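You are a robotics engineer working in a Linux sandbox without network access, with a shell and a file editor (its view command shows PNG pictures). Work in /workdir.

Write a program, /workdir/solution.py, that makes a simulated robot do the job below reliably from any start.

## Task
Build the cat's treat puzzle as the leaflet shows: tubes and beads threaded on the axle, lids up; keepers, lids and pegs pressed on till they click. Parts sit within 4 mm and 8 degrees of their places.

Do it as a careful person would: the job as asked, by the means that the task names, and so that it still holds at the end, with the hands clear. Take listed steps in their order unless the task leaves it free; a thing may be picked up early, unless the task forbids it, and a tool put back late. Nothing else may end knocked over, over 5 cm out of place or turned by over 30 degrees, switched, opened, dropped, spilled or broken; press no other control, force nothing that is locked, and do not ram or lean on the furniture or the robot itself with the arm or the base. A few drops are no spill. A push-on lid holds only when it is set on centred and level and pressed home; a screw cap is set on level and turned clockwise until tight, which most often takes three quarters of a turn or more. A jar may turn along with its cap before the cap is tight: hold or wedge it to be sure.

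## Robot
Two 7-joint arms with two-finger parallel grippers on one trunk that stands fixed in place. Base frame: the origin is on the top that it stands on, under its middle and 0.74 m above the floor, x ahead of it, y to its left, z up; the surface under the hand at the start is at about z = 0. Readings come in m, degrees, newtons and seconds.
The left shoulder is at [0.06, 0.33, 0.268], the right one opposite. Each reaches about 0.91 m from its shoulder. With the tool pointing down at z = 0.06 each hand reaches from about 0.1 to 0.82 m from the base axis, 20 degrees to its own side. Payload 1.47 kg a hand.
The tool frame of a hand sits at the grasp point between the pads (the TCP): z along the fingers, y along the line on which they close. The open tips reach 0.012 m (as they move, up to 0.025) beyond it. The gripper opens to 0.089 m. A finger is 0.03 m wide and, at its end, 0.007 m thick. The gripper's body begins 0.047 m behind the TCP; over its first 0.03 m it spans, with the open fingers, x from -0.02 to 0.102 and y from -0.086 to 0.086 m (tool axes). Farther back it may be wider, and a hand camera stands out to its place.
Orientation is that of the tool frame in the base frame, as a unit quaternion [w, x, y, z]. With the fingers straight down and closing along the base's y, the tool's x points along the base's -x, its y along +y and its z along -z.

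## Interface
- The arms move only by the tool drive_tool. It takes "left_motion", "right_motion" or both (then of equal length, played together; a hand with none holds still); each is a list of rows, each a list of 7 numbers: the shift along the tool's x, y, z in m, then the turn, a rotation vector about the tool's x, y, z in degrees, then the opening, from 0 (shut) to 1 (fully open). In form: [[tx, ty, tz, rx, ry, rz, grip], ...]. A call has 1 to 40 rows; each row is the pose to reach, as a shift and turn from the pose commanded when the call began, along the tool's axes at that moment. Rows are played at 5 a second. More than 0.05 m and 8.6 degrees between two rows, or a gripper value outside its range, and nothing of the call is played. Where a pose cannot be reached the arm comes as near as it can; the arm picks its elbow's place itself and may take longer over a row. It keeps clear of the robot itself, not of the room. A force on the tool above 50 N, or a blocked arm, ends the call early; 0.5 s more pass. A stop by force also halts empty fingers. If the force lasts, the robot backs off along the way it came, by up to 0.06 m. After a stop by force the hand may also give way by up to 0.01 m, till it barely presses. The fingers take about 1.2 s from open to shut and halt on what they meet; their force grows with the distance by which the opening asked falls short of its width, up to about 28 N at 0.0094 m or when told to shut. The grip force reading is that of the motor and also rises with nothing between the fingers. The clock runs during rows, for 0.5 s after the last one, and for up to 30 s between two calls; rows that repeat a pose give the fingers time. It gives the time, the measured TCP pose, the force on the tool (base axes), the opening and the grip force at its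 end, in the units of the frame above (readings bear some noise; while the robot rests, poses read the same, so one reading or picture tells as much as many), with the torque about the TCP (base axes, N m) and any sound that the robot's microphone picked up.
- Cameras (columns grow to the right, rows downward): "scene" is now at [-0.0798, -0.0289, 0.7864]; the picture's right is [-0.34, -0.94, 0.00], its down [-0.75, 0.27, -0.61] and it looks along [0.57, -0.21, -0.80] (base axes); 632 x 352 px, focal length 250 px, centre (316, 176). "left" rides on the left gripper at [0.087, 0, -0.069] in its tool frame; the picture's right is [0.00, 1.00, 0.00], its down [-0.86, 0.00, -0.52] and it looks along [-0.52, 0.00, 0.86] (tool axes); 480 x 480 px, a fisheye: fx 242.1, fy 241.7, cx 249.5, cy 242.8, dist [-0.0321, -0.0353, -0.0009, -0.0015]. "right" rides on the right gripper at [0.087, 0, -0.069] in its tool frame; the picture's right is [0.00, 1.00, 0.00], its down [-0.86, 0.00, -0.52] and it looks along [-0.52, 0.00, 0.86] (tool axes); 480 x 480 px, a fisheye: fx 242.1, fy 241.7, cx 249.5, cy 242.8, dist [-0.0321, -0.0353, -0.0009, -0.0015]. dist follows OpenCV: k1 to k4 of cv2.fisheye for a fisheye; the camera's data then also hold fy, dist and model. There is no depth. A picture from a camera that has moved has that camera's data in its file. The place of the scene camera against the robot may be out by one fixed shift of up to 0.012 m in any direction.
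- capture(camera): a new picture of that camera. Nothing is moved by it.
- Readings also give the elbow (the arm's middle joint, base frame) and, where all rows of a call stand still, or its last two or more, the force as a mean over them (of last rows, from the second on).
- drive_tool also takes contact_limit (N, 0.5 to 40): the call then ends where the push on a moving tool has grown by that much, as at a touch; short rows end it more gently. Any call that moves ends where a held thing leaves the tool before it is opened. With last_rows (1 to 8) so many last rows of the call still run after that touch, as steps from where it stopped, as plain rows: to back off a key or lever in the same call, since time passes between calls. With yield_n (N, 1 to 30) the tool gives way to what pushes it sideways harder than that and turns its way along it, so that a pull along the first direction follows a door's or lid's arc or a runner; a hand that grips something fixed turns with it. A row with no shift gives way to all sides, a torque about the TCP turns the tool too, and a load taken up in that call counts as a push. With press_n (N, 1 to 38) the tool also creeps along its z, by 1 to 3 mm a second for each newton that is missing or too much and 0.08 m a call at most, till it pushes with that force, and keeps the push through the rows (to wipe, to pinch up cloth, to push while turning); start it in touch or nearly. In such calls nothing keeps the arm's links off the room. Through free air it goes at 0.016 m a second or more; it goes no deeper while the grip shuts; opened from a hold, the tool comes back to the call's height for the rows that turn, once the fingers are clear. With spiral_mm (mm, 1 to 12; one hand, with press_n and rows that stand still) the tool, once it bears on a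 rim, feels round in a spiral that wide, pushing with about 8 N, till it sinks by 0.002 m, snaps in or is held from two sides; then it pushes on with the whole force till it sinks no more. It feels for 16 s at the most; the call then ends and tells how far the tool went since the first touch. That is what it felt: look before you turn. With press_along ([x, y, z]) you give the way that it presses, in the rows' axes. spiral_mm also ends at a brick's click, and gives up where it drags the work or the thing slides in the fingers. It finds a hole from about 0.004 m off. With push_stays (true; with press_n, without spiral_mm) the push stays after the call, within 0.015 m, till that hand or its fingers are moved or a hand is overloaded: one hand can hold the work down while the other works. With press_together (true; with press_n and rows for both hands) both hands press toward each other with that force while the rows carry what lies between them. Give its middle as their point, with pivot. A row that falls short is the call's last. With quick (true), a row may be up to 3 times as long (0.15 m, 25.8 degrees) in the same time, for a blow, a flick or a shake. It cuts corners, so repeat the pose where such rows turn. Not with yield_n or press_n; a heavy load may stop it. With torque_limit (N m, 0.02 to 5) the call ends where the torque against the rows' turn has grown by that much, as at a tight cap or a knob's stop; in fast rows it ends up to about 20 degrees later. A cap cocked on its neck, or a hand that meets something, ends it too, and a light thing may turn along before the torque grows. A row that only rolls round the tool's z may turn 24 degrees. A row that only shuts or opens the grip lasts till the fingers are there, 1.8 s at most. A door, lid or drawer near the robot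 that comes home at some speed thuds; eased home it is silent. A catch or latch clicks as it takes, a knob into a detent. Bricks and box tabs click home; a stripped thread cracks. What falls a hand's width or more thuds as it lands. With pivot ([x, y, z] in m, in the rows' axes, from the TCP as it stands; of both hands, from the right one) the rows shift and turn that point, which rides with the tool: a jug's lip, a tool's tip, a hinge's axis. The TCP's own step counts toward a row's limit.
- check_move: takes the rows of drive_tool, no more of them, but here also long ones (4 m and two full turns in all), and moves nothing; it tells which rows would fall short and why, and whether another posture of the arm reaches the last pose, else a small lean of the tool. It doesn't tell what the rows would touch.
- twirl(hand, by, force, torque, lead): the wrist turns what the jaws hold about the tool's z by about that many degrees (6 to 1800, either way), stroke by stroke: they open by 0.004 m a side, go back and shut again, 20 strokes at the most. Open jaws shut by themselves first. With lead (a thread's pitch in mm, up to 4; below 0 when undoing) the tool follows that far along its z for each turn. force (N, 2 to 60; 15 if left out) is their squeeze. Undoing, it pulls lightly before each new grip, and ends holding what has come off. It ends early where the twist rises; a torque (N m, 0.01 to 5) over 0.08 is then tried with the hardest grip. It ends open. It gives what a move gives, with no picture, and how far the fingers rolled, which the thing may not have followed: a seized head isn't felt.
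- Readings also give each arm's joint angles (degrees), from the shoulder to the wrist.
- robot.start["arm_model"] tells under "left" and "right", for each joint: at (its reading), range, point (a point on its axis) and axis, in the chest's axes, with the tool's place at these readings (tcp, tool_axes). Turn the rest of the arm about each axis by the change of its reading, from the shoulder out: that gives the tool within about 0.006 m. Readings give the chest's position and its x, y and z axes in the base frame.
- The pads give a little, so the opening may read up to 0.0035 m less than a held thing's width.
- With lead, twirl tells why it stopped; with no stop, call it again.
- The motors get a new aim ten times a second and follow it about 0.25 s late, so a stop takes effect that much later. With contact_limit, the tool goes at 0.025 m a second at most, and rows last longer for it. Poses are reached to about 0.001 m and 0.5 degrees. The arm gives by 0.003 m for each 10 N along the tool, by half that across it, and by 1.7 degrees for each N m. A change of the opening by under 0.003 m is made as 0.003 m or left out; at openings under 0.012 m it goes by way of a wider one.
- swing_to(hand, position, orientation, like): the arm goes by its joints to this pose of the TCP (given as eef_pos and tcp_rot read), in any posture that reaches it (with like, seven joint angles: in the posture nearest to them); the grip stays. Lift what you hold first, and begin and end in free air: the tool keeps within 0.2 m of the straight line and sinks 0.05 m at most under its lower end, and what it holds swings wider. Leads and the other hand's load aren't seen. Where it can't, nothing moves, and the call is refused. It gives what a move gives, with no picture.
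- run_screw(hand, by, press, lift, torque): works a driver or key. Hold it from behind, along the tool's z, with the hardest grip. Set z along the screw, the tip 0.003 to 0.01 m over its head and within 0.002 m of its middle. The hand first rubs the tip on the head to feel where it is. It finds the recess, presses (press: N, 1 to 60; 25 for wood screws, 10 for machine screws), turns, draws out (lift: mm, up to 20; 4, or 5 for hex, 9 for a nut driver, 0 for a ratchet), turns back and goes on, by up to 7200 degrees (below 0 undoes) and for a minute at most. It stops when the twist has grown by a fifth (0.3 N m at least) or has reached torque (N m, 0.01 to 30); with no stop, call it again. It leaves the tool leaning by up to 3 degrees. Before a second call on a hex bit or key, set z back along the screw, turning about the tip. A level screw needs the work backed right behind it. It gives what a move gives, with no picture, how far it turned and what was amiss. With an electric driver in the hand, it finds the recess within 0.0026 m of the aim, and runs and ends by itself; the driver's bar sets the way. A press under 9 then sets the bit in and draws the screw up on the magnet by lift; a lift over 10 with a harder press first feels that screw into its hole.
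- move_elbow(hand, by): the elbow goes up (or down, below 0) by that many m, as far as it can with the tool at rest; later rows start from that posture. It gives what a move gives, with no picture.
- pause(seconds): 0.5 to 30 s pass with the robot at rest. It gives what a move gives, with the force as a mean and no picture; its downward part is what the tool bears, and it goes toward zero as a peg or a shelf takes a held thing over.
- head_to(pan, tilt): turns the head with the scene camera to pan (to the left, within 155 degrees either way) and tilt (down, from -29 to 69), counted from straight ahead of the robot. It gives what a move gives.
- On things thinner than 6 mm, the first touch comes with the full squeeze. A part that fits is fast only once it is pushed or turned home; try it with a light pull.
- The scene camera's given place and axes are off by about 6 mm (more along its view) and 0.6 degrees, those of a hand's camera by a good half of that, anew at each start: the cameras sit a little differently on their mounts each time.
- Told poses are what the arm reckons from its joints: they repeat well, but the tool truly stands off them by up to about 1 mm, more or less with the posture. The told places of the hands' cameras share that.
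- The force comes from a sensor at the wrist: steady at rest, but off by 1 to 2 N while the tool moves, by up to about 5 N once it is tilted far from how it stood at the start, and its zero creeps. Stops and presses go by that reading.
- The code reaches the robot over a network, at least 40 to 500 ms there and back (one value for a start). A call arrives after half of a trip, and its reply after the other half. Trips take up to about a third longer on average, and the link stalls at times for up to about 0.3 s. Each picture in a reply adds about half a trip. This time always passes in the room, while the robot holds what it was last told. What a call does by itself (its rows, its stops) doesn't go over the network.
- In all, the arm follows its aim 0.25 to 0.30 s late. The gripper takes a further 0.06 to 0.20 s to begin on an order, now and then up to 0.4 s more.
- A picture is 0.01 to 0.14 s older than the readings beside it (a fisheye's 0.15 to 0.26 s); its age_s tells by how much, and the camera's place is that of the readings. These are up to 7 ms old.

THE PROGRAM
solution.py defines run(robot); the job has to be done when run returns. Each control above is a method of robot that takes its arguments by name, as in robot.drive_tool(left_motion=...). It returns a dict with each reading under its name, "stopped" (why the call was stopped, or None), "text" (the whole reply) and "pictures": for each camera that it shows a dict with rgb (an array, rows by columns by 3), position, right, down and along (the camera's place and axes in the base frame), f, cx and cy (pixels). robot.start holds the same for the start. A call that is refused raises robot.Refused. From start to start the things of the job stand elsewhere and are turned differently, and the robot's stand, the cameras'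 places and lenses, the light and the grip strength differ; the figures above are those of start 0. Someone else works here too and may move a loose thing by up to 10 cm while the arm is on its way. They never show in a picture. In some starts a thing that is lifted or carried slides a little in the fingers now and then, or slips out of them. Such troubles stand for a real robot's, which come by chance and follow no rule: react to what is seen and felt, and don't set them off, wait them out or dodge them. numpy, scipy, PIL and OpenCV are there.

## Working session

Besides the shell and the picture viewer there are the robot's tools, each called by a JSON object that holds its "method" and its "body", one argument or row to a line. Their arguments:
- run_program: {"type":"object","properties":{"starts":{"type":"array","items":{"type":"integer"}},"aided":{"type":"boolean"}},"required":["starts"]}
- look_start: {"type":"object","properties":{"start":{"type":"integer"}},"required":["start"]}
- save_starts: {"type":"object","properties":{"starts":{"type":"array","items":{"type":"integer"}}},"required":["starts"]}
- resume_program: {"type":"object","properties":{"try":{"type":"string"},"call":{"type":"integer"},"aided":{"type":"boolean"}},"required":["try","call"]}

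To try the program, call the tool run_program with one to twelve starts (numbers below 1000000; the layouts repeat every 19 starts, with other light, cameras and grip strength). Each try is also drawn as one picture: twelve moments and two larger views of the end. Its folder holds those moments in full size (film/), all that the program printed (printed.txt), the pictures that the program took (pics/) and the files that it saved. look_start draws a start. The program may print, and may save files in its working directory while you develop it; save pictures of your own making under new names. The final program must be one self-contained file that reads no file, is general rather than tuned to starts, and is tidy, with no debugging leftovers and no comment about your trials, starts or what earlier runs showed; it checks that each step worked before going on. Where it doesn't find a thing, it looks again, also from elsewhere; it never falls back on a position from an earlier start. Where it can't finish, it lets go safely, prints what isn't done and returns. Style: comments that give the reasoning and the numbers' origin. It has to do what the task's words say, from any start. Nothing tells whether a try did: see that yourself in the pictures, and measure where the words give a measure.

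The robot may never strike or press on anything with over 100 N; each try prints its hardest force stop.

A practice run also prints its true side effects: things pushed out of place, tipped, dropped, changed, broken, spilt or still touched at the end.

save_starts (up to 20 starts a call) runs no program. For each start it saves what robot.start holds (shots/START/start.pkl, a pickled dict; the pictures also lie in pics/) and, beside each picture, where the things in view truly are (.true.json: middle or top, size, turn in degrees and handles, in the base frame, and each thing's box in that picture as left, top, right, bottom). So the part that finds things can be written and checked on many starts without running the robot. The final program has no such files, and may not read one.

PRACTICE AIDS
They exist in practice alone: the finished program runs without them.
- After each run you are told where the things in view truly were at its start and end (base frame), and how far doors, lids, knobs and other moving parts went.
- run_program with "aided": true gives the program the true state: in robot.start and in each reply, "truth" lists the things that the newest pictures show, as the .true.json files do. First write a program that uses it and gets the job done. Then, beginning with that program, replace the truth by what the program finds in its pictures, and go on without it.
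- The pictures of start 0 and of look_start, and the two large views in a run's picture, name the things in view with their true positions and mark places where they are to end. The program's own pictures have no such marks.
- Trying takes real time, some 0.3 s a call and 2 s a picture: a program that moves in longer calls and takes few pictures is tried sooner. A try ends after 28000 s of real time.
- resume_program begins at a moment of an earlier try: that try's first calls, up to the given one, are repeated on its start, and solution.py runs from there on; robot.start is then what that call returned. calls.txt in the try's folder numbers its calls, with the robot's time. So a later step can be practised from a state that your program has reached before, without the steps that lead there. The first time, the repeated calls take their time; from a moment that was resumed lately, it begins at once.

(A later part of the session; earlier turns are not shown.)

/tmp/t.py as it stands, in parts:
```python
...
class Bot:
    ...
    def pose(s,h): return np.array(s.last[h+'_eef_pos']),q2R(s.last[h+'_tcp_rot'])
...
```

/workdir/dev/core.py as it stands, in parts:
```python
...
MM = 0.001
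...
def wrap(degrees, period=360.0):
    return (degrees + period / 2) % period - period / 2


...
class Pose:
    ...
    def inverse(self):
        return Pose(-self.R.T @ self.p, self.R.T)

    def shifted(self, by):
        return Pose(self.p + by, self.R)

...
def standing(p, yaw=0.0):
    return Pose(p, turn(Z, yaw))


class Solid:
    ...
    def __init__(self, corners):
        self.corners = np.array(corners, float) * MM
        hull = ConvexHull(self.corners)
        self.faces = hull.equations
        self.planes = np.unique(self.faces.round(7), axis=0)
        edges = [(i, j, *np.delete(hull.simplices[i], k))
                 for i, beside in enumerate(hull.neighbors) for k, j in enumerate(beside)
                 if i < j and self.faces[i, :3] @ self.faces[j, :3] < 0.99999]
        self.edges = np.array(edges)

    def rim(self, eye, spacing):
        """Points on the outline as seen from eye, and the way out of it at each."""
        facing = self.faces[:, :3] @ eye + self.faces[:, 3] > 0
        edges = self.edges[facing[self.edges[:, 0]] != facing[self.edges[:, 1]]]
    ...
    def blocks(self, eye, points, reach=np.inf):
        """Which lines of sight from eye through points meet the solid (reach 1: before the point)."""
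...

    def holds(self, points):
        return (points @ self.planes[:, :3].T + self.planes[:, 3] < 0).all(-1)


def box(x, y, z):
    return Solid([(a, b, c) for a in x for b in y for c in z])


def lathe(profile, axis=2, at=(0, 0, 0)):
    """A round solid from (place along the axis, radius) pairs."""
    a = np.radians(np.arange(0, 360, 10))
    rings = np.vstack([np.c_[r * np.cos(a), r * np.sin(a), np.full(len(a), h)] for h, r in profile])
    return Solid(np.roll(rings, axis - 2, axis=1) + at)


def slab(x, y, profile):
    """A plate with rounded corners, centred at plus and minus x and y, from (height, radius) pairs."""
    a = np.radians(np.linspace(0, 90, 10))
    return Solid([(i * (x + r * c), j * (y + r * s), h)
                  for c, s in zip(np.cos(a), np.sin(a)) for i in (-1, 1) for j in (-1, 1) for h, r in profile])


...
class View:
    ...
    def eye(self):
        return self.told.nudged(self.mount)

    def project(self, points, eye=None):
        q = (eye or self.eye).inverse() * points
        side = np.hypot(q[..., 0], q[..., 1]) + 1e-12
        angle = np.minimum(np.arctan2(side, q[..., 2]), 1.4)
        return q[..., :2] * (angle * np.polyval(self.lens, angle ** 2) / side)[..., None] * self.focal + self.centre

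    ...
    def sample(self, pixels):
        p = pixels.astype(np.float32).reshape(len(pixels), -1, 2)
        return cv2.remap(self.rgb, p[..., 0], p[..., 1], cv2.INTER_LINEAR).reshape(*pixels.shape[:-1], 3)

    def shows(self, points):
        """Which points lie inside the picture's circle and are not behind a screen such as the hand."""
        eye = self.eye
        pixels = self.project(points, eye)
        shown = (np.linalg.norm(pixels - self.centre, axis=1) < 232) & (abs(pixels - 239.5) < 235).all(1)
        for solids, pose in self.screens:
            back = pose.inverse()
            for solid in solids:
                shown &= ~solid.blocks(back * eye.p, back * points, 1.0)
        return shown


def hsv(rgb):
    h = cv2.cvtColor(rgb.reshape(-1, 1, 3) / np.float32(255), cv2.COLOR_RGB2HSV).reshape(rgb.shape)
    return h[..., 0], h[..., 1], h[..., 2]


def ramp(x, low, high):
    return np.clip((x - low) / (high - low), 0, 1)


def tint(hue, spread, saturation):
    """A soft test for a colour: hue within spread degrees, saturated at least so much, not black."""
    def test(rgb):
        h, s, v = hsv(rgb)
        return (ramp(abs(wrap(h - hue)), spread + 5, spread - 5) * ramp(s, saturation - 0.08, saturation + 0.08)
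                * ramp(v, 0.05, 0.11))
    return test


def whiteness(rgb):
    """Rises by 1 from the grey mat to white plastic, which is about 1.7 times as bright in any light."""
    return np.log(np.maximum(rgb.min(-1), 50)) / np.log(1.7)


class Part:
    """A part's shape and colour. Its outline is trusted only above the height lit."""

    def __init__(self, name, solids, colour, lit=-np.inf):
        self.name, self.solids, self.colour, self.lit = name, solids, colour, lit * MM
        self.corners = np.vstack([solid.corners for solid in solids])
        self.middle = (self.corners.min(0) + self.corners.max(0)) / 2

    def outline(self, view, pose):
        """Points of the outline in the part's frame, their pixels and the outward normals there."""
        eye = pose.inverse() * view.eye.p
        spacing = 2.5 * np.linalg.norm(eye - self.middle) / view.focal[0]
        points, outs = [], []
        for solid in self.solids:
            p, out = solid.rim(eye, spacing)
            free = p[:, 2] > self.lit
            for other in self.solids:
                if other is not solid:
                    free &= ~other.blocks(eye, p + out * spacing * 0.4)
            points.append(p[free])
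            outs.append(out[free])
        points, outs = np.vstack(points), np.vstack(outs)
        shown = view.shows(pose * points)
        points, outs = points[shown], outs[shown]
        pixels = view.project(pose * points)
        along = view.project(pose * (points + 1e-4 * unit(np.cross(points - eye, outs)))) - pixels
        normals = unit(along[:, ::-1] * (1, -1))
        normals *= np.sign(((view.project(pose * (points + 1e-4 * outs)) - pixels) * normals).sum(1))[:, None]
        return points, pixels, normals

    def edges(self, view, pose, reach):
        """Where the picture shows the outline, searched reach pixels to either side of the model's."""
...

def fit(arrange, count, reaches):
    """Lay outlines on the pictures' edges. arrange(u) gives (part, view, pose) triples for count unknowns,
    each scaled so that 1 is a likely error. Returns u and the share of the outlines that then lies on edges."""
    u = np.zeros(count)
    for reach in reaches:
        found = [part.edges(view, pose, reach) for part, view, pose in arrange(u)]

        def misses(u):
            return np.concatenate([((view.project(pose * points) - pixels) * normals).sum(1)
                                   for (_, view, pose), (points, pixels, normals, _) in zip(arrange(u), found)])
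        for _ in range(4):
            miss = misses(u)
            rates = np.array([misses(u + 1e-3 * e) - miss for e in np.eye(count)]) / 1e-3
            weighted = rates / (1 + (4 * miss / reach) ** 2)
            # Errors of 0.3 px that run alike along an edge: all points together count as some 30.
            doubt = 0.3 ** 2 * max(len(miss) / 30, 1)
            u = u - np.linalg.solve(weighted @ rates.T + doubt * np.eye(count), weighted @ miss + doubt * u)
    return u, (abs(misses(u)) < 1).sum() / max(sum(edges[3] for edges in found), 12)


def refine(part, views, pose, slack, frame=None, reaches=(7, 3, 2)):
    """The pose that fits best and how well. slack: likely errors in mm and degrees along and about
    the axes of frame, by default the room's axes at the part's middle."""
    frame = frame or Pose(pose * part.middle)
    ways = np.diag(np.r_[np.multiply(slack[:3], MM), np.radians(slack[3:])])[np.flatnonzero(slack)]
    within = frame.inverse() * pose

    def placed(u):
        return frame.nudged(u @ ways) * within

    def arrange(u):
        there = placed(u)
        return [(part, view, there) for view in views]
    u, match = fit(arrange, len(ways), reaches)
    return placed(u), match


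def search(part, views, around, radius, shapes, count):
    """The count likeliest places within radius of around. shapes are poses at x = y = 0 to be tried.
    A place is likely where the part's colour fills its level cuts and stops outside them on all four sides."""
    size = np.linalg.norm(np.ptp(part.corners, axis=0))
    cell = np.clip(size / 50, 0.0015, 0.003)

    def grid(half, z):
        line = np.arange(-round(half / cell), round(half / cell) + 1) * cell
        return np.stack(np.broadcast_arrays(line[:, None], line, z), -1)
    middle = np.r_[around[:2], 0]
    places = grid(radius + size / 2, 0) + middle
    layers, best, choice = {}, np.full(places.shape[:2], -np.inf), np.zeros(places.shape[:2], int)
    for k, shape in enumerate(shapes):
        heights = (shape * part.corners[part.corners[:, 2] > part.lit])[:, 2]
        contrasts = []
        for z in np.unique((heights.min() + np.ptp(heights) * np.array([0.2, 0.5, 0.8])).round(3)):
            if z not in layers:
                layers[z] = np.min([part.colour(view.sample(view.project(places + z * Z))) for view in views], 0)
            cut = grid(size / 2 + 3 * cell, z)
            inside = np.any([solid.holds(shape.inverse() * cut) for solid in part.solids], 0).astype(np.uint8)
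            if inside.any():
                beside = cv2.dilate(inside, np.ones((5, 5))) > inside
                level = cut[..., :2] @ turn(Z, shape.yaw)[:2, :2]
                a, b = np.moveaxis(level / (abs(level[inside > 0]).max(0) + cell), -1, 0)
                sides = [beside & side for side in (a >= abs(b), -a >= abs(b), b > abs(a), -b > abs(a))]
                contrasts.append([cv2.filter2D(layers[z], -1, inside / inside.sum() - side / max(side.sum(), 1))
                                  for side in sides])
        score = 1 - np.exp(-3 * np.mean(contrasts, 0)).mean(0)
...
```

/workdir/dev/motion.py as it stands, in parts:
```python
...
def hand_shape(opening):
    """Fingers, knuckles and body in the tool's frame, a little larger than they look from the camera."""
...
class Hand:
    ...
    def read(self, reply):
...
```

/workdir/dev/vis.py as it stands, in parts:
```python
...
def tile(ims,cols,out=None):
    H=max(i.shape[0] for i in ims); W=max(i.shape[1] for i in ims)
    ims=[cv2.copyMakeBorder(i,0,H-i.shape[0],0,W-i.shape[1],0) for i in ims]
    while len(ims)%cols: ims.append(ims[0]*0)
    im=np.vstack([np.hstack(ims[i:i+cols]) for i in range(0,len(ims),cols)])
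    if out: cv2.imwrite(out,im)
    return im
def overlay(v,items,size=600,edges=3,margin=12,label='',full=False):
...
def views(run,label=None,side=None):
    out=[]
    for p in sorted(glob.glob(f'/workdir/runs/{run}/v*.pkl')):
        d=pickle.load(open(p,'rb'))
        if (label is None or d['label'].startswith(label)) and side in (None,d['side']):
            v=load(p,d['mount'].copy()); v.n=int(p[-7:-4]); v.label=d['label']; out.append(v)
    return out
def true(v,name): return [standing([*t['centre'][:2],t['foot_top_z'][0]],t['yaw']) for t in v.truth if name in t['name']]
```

```bash
cd /workdir/dev; mkdir -p old; cp core.py parts.py motion.py dbg.py old/; python - <<'E'
s=open('core.py').read()
s=s.replace('''        self.edges = np.array(edges)

''','''        self.edges = np.array(edges)
        self.skin = np.vstack([np.linspace(a, b, int(np.linalg.norm(b - a) / 0.006) + 2)
                               for a, b in self.corners[self.edges[:, 2:]]])

''')
s=s.replace('''    def holds(self, points):
        return (points @ self.planes[:, :3].T + self.planes[:, 3] < 0).all(-1)
''','''    def distance(self, points):
        """How far the points lie outside the solid, at least; below 0 inside it."""
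        return (points @ self.planes[:, :3].T + self.planes[:, 3]).max(-1)
''')
s=s.replace("solid.holds(shape.inverse() * cut)","solid.distance(shape.inverse() * cut) < 0")
s=s.replace('''    def shows(self, points):
        """Which points lie inside the picture's circle and are not behind a screen such as the hand."""''','''    def shows(self, points, kind):
        """Which points lie inside the picture's circle, and not behind the hand or a part of another kind."""''')
s=s.replace('''        for solids, pose in self.screens:
            back = pose.inverse()
            for solid in solids:
                shown &= ~solid.blocks(back * eye.p, back * points, 1.0)
''','''        for name, solids, pose in self.screens:
            back = pose.inverse()
            for solid in solids if name != kind else ():
                shown &= ~solid.blocks(back * eye.p, back * points, 1.0)
''')
s=s.replace('''class Part:
    """A part's shape and colour. Its outline is trusted only above the height lit."""

    def __init__(self, name, solids, colour, lit=-np.inf):
        self.name, self.solids, self.colour, self.lit = name, solids, colour, lit * MM
        self.corners = np.vstack([solid.corners for solid in solids])
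        self.middle = (self.corners.min(0) + self.corners.max(0)) / 2
''','''def darkness(rgb):
    return -np.log(np.maximum(rgb.max(-1), 15))


def greyness(rgb):
    """Rises by about 1 from the wooden top to steel, whatever the colour of the light."""
    return np.log((rgb[..., 2] + 10) / (rgb[..., 0] + 10)) / 0.6


class Part:
    """A part's shape and colour. Its outline is trusted only above the height lit. holes are thin discs
    that show dark. It looks the same when turned by period degrees (0: by any angle)."""

    def __init__(self, name, solids, colour, period=180, lit=-np.inf, holes=(), behind=()):
        self.name, self.solids, self.colour, self.period = name, solids, colour, period
        self.lit, self.behind = lit * MM, behind
        self.layers = [self, Part(name, holes, darkness, behind=solids)] if holes else [self]
        self.corners = np.vstack([solid.corners for solid in solids])
        self.middle = (self.corners.min(0) + self.corners.max(0)) / 2
        skin = np.vstack([solid.skin for solid in solids])
        self.skin = skin[np.unique((skin / 0.004).round(), axis=0, return_index=True)[1]]
''')
s=s.replace('''                    free &= ~other.blocks(eye, p + out * spacing * 0.4)
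''','''                    free &= ~other.blocks(eye, p + out * spacing * 0.4)
            for other in self.behind:
                free &= ~other.blocks(eye, p, 1.0)
''')
s=s.replace("view.shows(pose * points)","view.shows(pose * points, self.name)")
s=s.replace("return [(part, view, there) for view in views]","return [(layer, view, there) for view in views for layer in part.layers]")
open('core.py','w').write(s)
E
cat > parts.py <<'E'


# ---------------------------------------------------------------- the kit
# Sizes in mm, as measured on the parts. A part's origin is the middle of its foot, z up; the fingers close along y.

def disc(axis, at, radius):
    return lathe([(0, radius), (0.1, radius)], axis, at)


def tube(name, colour):
    """x runs along the hubs."""
    solids = [lathe([(0, 18.5), (4, 19.3), (88, 19.7)]), lathe([(-28, 8.8), (28, 8.8)], 0, HUB / MM)]
    return Part(name + " tube", solids, colour)


HUB = np.array([0, 0, 65.3]) * MM
PLATE = Part("base", [slab(120, 70, [(0, 30), (13.6, 30), (15, 28.6)])], tint(175, 22, 0.2), lit=13.5)
BASE = Part("base", PLATE.solids + [box((x - 12, x + 12), (26, 74), (15, 41)) for x in (-115.5, 115.5)], PLATE.colour)
UPRIGHT = Part("upright", [box((-20, 20), (-8, 8), (0, 128))], whiteness)
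UPRIGHT_TOP = Part("upright", [box((-20, 20), (-8, 8), (126.8, 128))], whiteness)
KEEPER = Part("keeper", [box((-11.3, 11.3), (-23.3, 23.3), (0, 14.5))], tint(224, 20, 0.4))
LID = Part("lid", [lathe([(0, 22.6), (13, 22.6)])], whiteness)
LID_TOP = Part("lid", [lathe([(11.8, 22.6), (13, 22.6)])], whiteness,
               holes=[disc(2, (x, 0, 13.1), 4.7) for x in (-8.7, 8.7)])
PEG = Part("peg", [lathe([(0, 9.85), (12, 10.45), (30, 9.5), (44, 6.4)])], tint(49, 13, 0.5), period=0)
BEAD = Part("bead", [lathe([(0, 9.2), (19, 9.2)])], tint(1, 12, 0.36), period=0)
CUP = Part("cup", [lathe([(0, 21.2), (6, 21.2)]), lathe([(6, 21.2), (34.5, 28)])], tint(343, 16, 0.26), period=0)
ORANGE = tube("orange", tint(24, 12, 0.64))
GREEN = tube("green", tint(95, 28, 0.36))
PURPLE = tube("purple", tint(282, 25, 0.26))
# The axle's origin is its middle. Over the wooden top all of it shows; over the grey mat only its highlight.
AXLE = Part("axle", [lathe([(-117.5, 5), (117.5, 5)], 0)], greyness)
AXLE_SHINE = Part("axle", [lathe([(-117.5, 3.3), (117.5, 3.3)], 0)], whiteness)
E
sed -i 's/v.screens=\[(hand_shape(v.state\[.w.\]),v.hand)\]/v.screens=[("hand",hand_shape(v.state["w"]),v.hand)]/' vis.py
cat > t9.py <<'E'
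from vis import *
ims=[]
for r in (1,2,3):
    V=views(f'009_start{r}',side='left')
    for v in V:
        if v.label in('left mat','hover axle'):
            t=[t for t in v.truth if t['name']=='axle'][0]; A=standing(t['centre'],wrap(t['yaw'],180)); t0=time.time()
            C=search(AXLE_SHINE,[v],(0.55,0.13),0.2,[standing((0,0,0.023),y) for y in range(0,180,2)],3) if v.label=='left mat' else [A.shifted([.003,.003,0])]; dt=time.time()-t0
            for c in C:
                q,m=refine(AXLE_SHINE,[v],c,(5,5,0,0,0,2)); print(r,v.label,round(dt,1),(c.p-A.p)*1000,'->',(q.p-A.p)*1000,round(wrap(q.yaw-A.yaw,180),1),round(m,2))
        if v.label in('left mat','hover green'):
            for part,name in ((LID_TOP,'lid'),(GREEN,'green'),(ORANGE,'orange'),(PURPLE,'purple')):
                for T in true(v,name)[:2]:
                    R=[refine(part,[v],standing(T.p+[.002,-.002,0],T.yaw+y),(4,4,0,0,0,12)) for y in (15,45,75,105,135,165)]
                    q,m=max(R,key=lambda r:r[1]); print('  ',v.label,name,(q.p-T.p)*1000,round(wrap(q.yaw-T.yaw,180),1),np.round([r[1] for r in R],2))
                    if r!=2 and (name!='lid' or len(ims)%4==0): ims.append(overlay(v,[(l,q) for l in part.layers],400,label=name))
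tile(ims,4,'../v/a.png')
E
python t9.py
```

```text
1 left mat 3.9 [2. 0. 0.] -> [1.0178 0.6761 0.    ] 0.8 0.92
1 left mat 3.9 [23.  0.  0.] -> [21.0016 -0.2382  0.    ] 0.7 0.89
1 left mat 3.9 [-34.   3.   0.] -> [-38.9065   2.2212   0.    ] 0.8 0.81
   left mat lid [0.4182 2.1948 0.    ] 3.3 [1.   0.81 0.61 0.42 0.75 0.98]
   left mat lid [0.3166 1.6888 0.    ] 3.3 [0.98 0.62 0.1  0.66 0.82 0.92]
   left mat green [-0.2603  1.2131  0.    ] 1.3 [0.98 0.4  0.54 0.69 0.62 0.97]
   left mat orange [-0.1065  1.4541  0.    ] 0.5 [0.7  0.39 0.26 0.24 0.52 0.5 ]
   left mat purple [0.0873 1.3075 0.    ] 0.9 [0.9  0.69 0.71 0.72 0.68 0.93]
   hover green lid [1.0631 1.6441 0.    ] 2.9 [1.   0.76 0.71 0.66 0.74 1.  ]
   hover green lid [0.4613 1.18   0.    ] -3.4 [0.92 0.56 0.21 0.16 0.54 0.96]
   hover green green [ 0.1582  0.879  -0.    ] 13.7 [0.96 0.87 0.7  0.69 0.83 0.94]
   hover green orange [0.8722 0.8412 0.    ] 0.8 [0.86 0.68 0.72 0.61 0.63 0.85]
   hover green purple [1.0993 0.3237 0.    ] 1.5 [0.94 0.8  0.81 0.83 0.7  0.89]
1 hover axle 0.0 [3. 3. 0.] -> [1.0871 2.9429 0.    ] 1.5 0.56
2 left mat 3.9 [31.  5.  0.] -> [30.7251  5.0519  0.    ] -0.2 0.68
2 left mat 3.9 [-23.  -4.   0.] -> [-20.5275  -2.7376   0.    ] -0.0 0.91
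2 left mat 3.9 [49.  8.  0.] -> [49.7714  7.8078  0.    ] -0.3 0.53
   left mat lid [-0.9501  0.2235  0.    ] 2.8 [1.   0.44 0.56 0.68 0.81 1.  ]
   left mat lid [-0.6032  0.0531  0.    ] -3.9 [0.92 0.67 0.46 0.69 0.72 0.95]
   left mat green [-1.0051  0.072   0.    ] -0.3 [0.99 0.6  0.78 0.75 0.67 1.  ]
   left mat orange [-1.8885  0.0091  0.    ] -0.5 [0.69 0.31 0.28 0.28 0.69 0.58]
   left mat purple [-1.5728  0.2953  0.    ] -0.2 [0.82 0.55 0.53 0.55 0.52 0.84]
   hover green lid [-0.4229  0.1045  0.    ] 2.9 [1.   0.74 0.71 0.69 0.74 1.  ]
   hover green lid [-0.9798 -0.0631  0.    ] 2.2 [0.99 0.54 0.18 0.61 0.68 0.98]
   hover green green [-1.5447 -0.007   0.    ] 13.7 [0.95 0.85 0.69 0.69 0.81 0.95]
   hover green orange [-0.9134 -0.1978  0.    ] -0.1 [0.88 0.67 0.72 0.64 0.63 0.88]
   hover green purple [-1.3344  0.1677  0.    ] -0.3 [0.91 0.83 0.8  0.79 0.72 0.92]
2 hover axle 0.0 [3. 3. 0.] -> [-1.5343  1.9     0.    ] 0.8 0.46
3 left mat 4.8 [22.  0.  0.] -> [20.405  -0.2573  0.    ] 0.6 0.85
3 left mat 4.8 [4. 0. 0.] -> [1.2835 0.4433 0.    ] 0.7 0.91
3 left mat 4.8 [-44.   3.   0.] -> [-46.4902   2.4815   0.    ] 0.8 0.78
   left mat lid [0.9374 1.827  0.    ] 3.2 [1.   0.88 0.57 0.71 0.75 1.  ]
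   left mat lid [1.3786 0.6544 0.    ] 2.9 [1.   0.85 0.21 0.08 0.79 1.  ]
   left mat green [2.014  1.2431 0.    ] 1.4 [0.99 0.59 0.58 0.65 0.65 0.99]
   left mat orange [1.2214 1.0676 0.    ] 0.7 [0.5  0.47 0.32 0.47 0.39 0.63]
   left mat purple [1.6024 1.1256 0.    ] 0.2 [0.75 0.5  0.52 0.49 0.48 0.72]
   hover green lid [2.0424 0.9281 0.    ] 3.4 [1.   0.78 0.71 0.59 0.74 1.  ]
   hover green lid [1.5677 0.1351 0.    ] 2.6 [0.99 0.6  0.6  0.67 0.66 0.98]
   hover green green [1.6968 0.9451 0.    ] -11.5 [0.94 0.87 0.71 0.71 0.85 0.97]
   hover green orange [ 2.2611 -0.0036  0.    ] 1.1 [0.84 0.64 0.7  0.62 0.57 0.85]
   hover green purple [ 2.681 -0.291 -0.   ] 2.5 [0.86 0.78 0.78 0.78 0.71 0.9 ]
3 hover axle 0.0 [3. 3. 0.] -> [5.3471 2.1896 0.    ] 1.6 0.49
```

View /workdir/v/a.png

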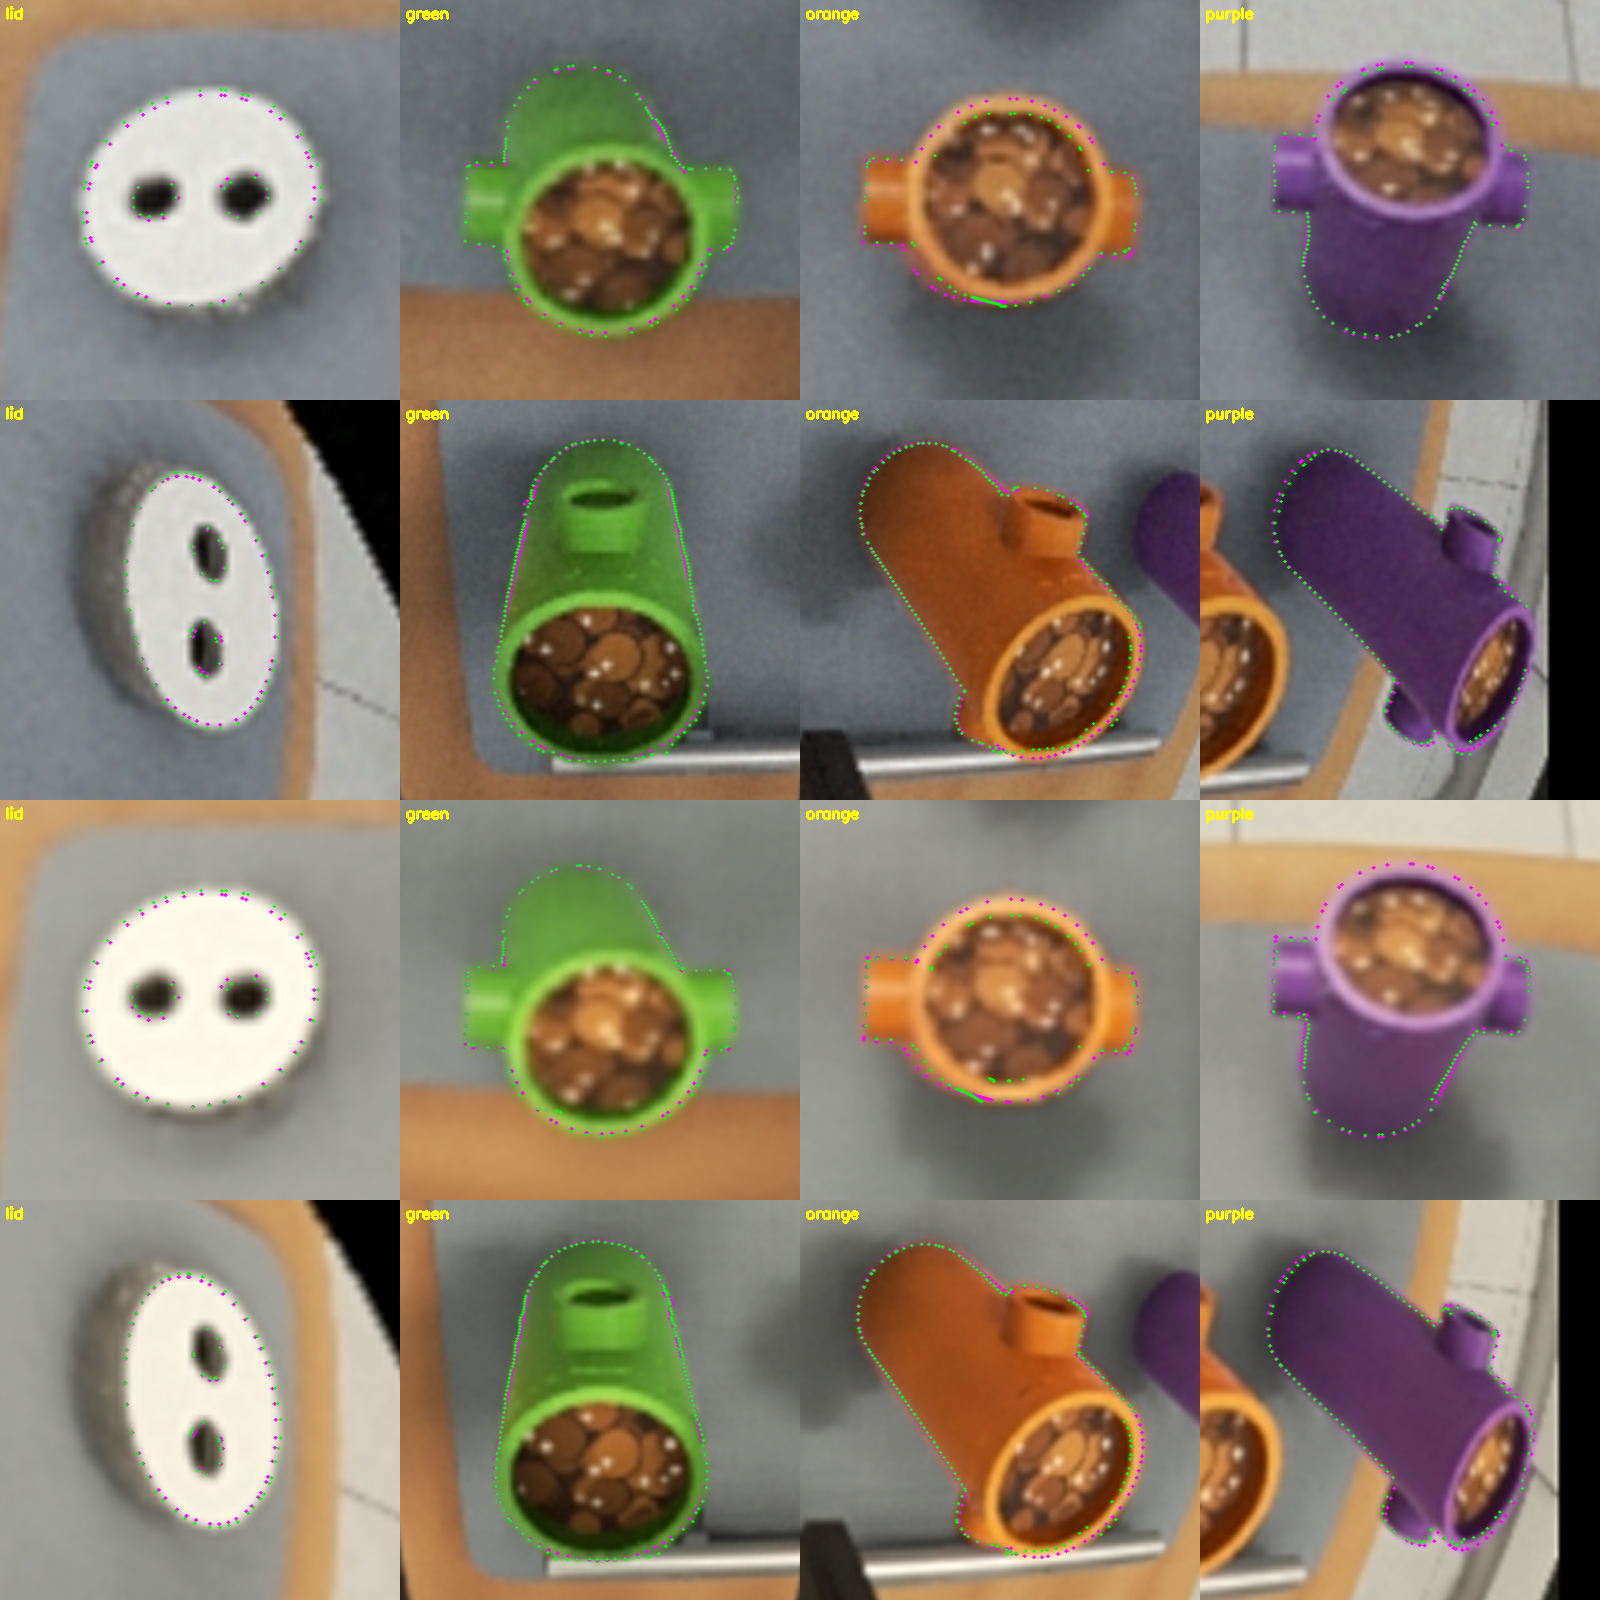

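```bash
cd /workdir/dev; python - <<'E'
s=open('core.py').read()
a=s.index('def tint('); b=s.index('def whiteness')
s=s[:a]+'''def tint(hue, spread, pale, deep):
    """A soft test for a colour: hue within spread degrees, saturation from pale (0) to deep (1), not black."""
    def test(rgb):
        h, s, v = hsv(rgb)
        return ramp(abs(wrap(h - hue)), spread + 5, spread - 5) * ramp(s, pale, deep) * ramp(v, 0.05, 0.11)
    return test


'''+s[b:]
a=s.index('class Part:'); b=s.index('    def outline(')
s=s[:a]+'''class Patch:
    """Solids that stand out in a picture by a colour. Their outline is trusted only above the height lit
    and where the solids in covers don't hide it."""

    def __init__(self, solids, colour, lit=-np.inf, covers=()):
        self.solids, self.colour, self.lit, self.covers = solids, colour, lit * MM, covers
        self.corners = np.vstack([solid.corners for solid in solids])
        self.middle = (self.corners.min(0) + self.corners.max(0)) / 2

'''+s[b:]
s=s.replace("for other in self.behind:","for other in self.covers:").replace("view.shows(pose * points, self.name)","view.shows(pose * points, self)")
s=s.replace('''    def shows(self, points, kind):''','''    def shows(self, points, patch):''')
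s=s.replace('''        for name, solids, pose in self.screens:
            back = pose.inverse()
            for solid in solids if name != kind else ():''','''        for solids, pose, patches in self.screens:
            back = pose.inverse()
            for solid in () if patch in patches else solids:''')
a=s.index('def fit(')
t=s[a:].replace('(part, view, pose) triples','(patch, view, pose) triples').replace('[part.edges(view, pose, reach) for part, view, pose in','[patch.edges(view, pose, reach) for patch, view, pose in')
t=t.replace('def refine(part,','def refine(patches,').replace('pose * part.middle','pose * patches[0].middle').replace("[(layer, view, there) for view in views for layer in part.layers]","[(patch, view, there) for view in views for patch in patches]")
t=t.replace('def search(part,','def search(patch,').replace('part.corners','patch.corners').replace('part.lit','patch.lit').replace('part.colour','patch.colour').replace('part.solids','patch.solids')
s=s[:a]+t+'''

def trace(views, around, radius, yaws, cell):
    """The axle by its highlight, a bright line 235 mm long at the height of around.
    Returns its pose and the share of that length on which the line shows."""
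    length, flank = int(0.235 / cell) | 1, round(0.0075 / cell)
    along = np.arange(-round(radius / cell) - length // 2, round(radius / cell) + length // 2 + 1) * cell
    across = np.arange(-round(radius / cell) - flank, round(radius / cell) + flank + 1) * cell
    level = np.stack(np.broadcast_arrays(along, across[:, None], 0.0), -1)
    best = -np.inf, None, 0
    for yaw in yaws:
        places = standing(around, yaw) * level
        ridges = []
        for view in views:
            bright = cv2.blur(whiteness(view.sample(view.project(places))), (3, int(0.004 / cell) | 1))
            ridges.append(bright[flank:-flank] - np.maximum(bright[2 * flank:], bright[:-2 * flank]))
        # The cap keeps the brightest stretch from outvoting the dimmer ends.
        ridge = np.tanh(np.maximum(np.min(ridges, 0), 0) / 0.35)
        score = cv2.blur(ridge, (length, 1))[:, length // 2:-(length // 2)]
        i, j = np.unravel_index(score.argmax(), score.shape)
        if score[i, j] > best[0]:
            best = score[i, j], standing(places[i + flank, j + length // 2], yaw), (ridge[i, j:j + length] > 0.25).mean()
    return best[1:]
'''
open('core.py','w').write(s)
E
cat > parts.py <<'E'


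# ---------------------------------------------------------------- the kit
# Sizes in mm, as measured on the parts. A part's origin is the middle of its foot, z up; the fingers close along y.

TOP, MAT, PLATE_TOP = 0.0, 0.008, 0.015
LEVELS = np.array([TOP, MAT, PLATE_TOP])


class Part:
    """A kind of part. It looks the same when turned by period degrees (0: by any angle). The fingers hold it
    width wide, with the TCP at pinch (or as low as their tips allow) and the hand at one of the pitches."""

    def __init__(self, name, solids, patches, width=0, pinch=(0, 0, 0), pitches=(0, -15, -30), period=180):
        self.name, self.solids, self.patches, self.period = name, solids, patches, period
        self.width, self.pinch, self.pitches = width * MM, np.array(pinch) * MM, pitches
        skin = np.vstack([solid.skin for solid in solids])
        self.skin = skin[np.unique((skin / 0.004).round(), axis=0, return_index=True)[1]]
        self.height = skin[:, 2].max()

    def find(self, views, around, radius, count):
        """Standing parts of this kind in pictures from two sides: poses and matches, the best first."""
        yaws = range(0, self.period or 1, 15)
        found = []
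        for guess in search(self.patches[0], views, around, radius, [standing(MAT * Z, yaw) for yaw in yaws], count):
            tries = [refine(self.patches, views, standing(guess.p, guess.yaw + by), (4, 4, 5, 0, 0, 20 if self.period else 0))
                     for by in range(0, self.period or 1, 36)]
            pose = max(tries, key=lambda fitted: fitted[1])[0]
            level = LEVELS[abs(LEVELS - pose.p[2]).argmin()]
            found.append(refine(self.patches, views, standing([*pose.p[:2], level], pose.yaw),
                                (3, 3, 0, 0, 0, 20 if self.period else 0), reaches=(4, 2)))
        return sorted(found, key=lambda fitted: -fitted[1])

    def check(self, view, pose):
        """A standing part's pose and match in a picture from close by."""
        return refine(self.patches, [view], pose, (4, 4, 0, 0, 0, 4 if self.period else 0), reaches=(9, 4, 2))

    def floor(self, pose):
        """The height of what it stands on."""
        return (pose * self.skin)[:, 2].min()


class Rod(Part):
    """The axle. Its origin is its middle, which its cradles hold 15 mm above the mat."""

    def find(self, views, around, radius, count):
        found = []
        for z in (MAT + 0.015, MAT + 0.005, TOP + 0.005):
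            pose, _ = trace(views, [*around[:2], z], radius, np.arange(-90, 90, 2.0), 0.003)
            found.append(trace(views, pose.p, 0.015, pose.yaw + np.arange(-2, 2.1, 0.4), 0.001))
        return sorted(found, key=lambda fitted: -fitted[1])

    def check(self, view, pose):
        return trace([view], pose.p, 0.012, pose.yaw + np.arange(-2, 2.1, 0.25), 0.0007)

    def floor(self, pose):
        return min(pose.p[2] - 0.005, MAT)


def disc(axis, at, radius):
    return lathe([(0, radius), (0.1, radius)], axis, at)


def plain(name, solids, colour, **grip):
    return Part(name, solids, [Patch(solids, colour)], **grip)


def tube(name, colour):
    """x runs along the hubs."""
    solids = [lathe([(0, 18.5), (3, 19.7), (88, 19.8)]), lathe([(-28, 8.8), (28, 8.8)], 0, HUB / MM)]
    return plain(name + " tube", solids, colour, width=40, pinch=(0, 0, 56))


HUB = np.array([0, 0, 65.3]) * MM
PLATE = slab(120, 70, [(0, 30), (13.6, 30), (15, 28.6)])
BASE = Part("base", [PLATE] + [box((x - 12, x + 12), (26, 74), (15, 41)) for x in (-115.5, 115.5)],
            [Patch([PLATE], tint(175, 22, 0.12, 0.28), lit=13.5)])
UPRIGHT = Part("upright", [box((-20, 20), (-8, 8), (0, 128))], [Patch([box((-20, 20), (-8, 8), (126.8, 128))], whiteness)],
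               width=16, pinch=(0, 0, 100))
KEEPER = plain("keeper", [box((-11.3, 11.3), (-23.3, 23.3), (0, 14.5))], tint(224, 20, 0.32, 0.48), width=47)
LID = Part("lid", [lathe([(0, 22.8), (13, 22.8)])],
           [Patch([lathe([(11.8, 22.8), (13, 22.8)])], whiteness),
            Patch([disc(2, (x, 0, 13), 4.6) for x in (-8.7, 8.7)], darkness)], width=46)
PEG = plain("peg", [lathe([(0, 9.85), (12, 10.45), (30, 9.5), (44, 6.4)])], tint(49, 13, 0.42, 0.58), width=21, period=0)
BEAD = plain("bead", [lathe([(0, 9.2), (19, 9.2)])], tint(1, 12, 0.28, 0.44),
             width=18.4, pinch=(-7, 0, 0), pitches=(-45,), period=0)
CUP = plain("cup", [lathe([(0, 21.2), (6, 21.2)]), lathe([(6, 21.2), (34.5, 28)])], tint(343, 16, 0.18, 0.34),
            width=55.5, pinch=(0, 0, 31), period=0)
ORANGE = tube("orange", tint(25, 13, 0.2, 0.85))
GREEN = tube("green", tint(95, 28, 0.28, 0.44))
PURPLE = tube("purple", tint(284, 25, 0.1, 0.35))
STEEL = lathe([(-117.5, 5), (117.5, 5)], 0)
AXLE = Rod("axle", [STEEL], [Patch([STEEL], greyness)], width=10, pinch=(-117.5, 0, 0), pitches=(-30,))
E
python - <<'E'
s=open('/workdir/dev/vis.py').read()
s=s.replace('[("hand",hand_shape(v.state["w"]),v.hand)]','[(hand_shape(v.state["w"]),v.hand,())]')
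s+='''
def tp(t):
    n=t['name']
    if n=='axle': return standing(t['centre'],wrap(t['yaw'],180))
    return standing([*t['centre'][:2],t['foot_top_z'][0]],t['yaw']-(90 if n=='upright' else 0))
KEY={'upright':'upright','keeper':'axle keeper','lid':'tube lid','peg':'maze peg','bead':'spacer bead','cup':'paw cup','axle':'axle','base':'cat puzzle base','green tube':'green treat tube','orange tube':'orange treat tube','purple tube':'purple treat tube'}
def err(truth,part,pose):
    T=[tp(t) for t in truth if t['name']==KEY[part.name]]
    if not T: return None
    t=min(T,key=lambda t:np.linalg.norm(t.p-pose.p))
    return np.r_[(pose.p-t.p)*1000,wrap(pose.yaw-t.yaw,180) if part.period else 0].round(1)
'''
open('/workdir/dev/vis.py','w').write(s)
E
cat > t9.py <<'E'
from vis import *
for r in (1,2,3):
    V=views(f'009_start{r}',side='left')
    for v in V:
        if v.label=='left mat':
            t0=time.time(); F=AXLE.find([v],(0.55,0.13),0.2,1); print(r,'axle',round(time.time()-t0,1),[(err(v.truth,AXLE,p),round(m,2)) for p,m in F])
            for part in (LID,GREEN,ORANGE,PURPLE):
                t0=time.time(); F=part.find([v],(0.55,0.13),0.2,4 if part is LID else 2); print(r,part.name,round(time.time()-t0,1),[(err(v.truth,part,p).tolist(),round(float(m),2)) for p,m in F])
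        if v.label=='hover axle':
            A=tp([t for t in v.truth if t['name']=='axle'][0]); p,m=AXLE.check(v,A.shifted([.003,.003,0])); print('hover',err(v.truth,AXLE,p),m)
E
python t9.py
```

```text
1 axle 1.3 [(array([1.2, 0. , 0. , 0.6]), np.float64(1.0)), (array([ -1.8,  -2.8, -10. ,   0.6]), np.float64(1.0)), (array([ -2.9,  -5.7, -18. ,   0.6]), np.float64(1.0))]
1 lid 0.8 [([2.0, -0.1, 7.0, -0.1], 1.0), ([-0.1, 0.5, 7.0, 0.1], 1.0), ([-2.0, 1.0, 7.0, 0.2], 1.0), ([-26.9, 5.1, -8.0, 5.0], 0.26)]
1 green tube 0.6 [([-0.6, 1.1, 0.0, 1.0], 0.98), ([-23.4, -20.8, 7.0, -11.9], 0.14)]
1 orange tube 0.6 [([0.5, 1.4, 0.0, 0.7], 0.99), ([-123.3, -1.8, 7.0, -10.1], 0.3)]
1 purple tube 0.6 [([0.4, 1.2, 0.0, 0.8], 0.93), ([6.4, -8.9, -8.0, -46.2], 0.17)]
hover [-9.   2.2  0.   0.2] 0.8328358208955224
2 axle 1.2 [(array([-0.9, -0. ,  0. ,  0.2]), np.float64(1.0)), (array([  2.5,  -2.5, -10. ,   0.2]), np.float64(1.0)), (array([  4.7,  -4.1, -18. ,  -0.2]), np.float64(1.0))]
2 lid 0.8 [([0.9, -1.4, 7.0, -0.8], 1.0), ([-0.3, -1.6, 7.0, -0.5], 1.0), ([-2.7, -1.7, 7.0, 0.8], 1.0), ([24.2, 4.9, 0.0, 4.4], 0.3)]
2 green tube 0.7 [([-1.3, -0.1, 0.0, -0.9], 0.99), ([-24.3, -19.9, 7.0, -21.2], 0.18)]
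2 orange tube 0.6 [([-1.3, 0.1, 0.0, -27.5], 0.57), ([-124.2, -20.4, 0.0, -1.1], 0.26)]
2 purple tube 0.7 [([-1.3, 0.3, 0.0, -0.3], 0.86), ([18.0, -9.2, 0.0, -70.2], 0.15)]
hover [-8.5 -0.2  0.   0. ] 0.8298507462686567
3 axle 1.1 [(array([3.3, 0.2, 0. , 0.6]), np.float64(1.0)), (array([  5.1,  -2.8, -10. ,   1. ]), np.float64(1.0)), (array([  8. ,  -5.9, -18. ,   1. ]), np.float64(1.0))]
3 lid 0.7 [([3.7, -0.5, 7.0, -1.2], 1.0), ([1.1, -0.6, 7.0, 0.6], 1.0), ([-1.2, 0.5, 7.0, -0.2], 1.0), ([-21.5, 2.5, 0.0, 14.1], 0.25)]
3 green tube 0.6 [([1.8, 1.2, -0.0, 1.2], 0.99), ([-21.3, -20.8, 0.0, -13.7], 0.13)]
3 orange tube 0.6 [([1.6, 1.3, 0.0, 1.0], 0.99), ([-123.4, -2.4, 7.0, -1.8], 0.37)]
3 purple tube 0.6 [([4.3, 0.3, -8.0, 0.6], 0.79), ([15.2, -40.0, 0.0, -30.8], 0.05)]
hover [-9.   1.4  0.   0.8] 0.8298507462686567
```

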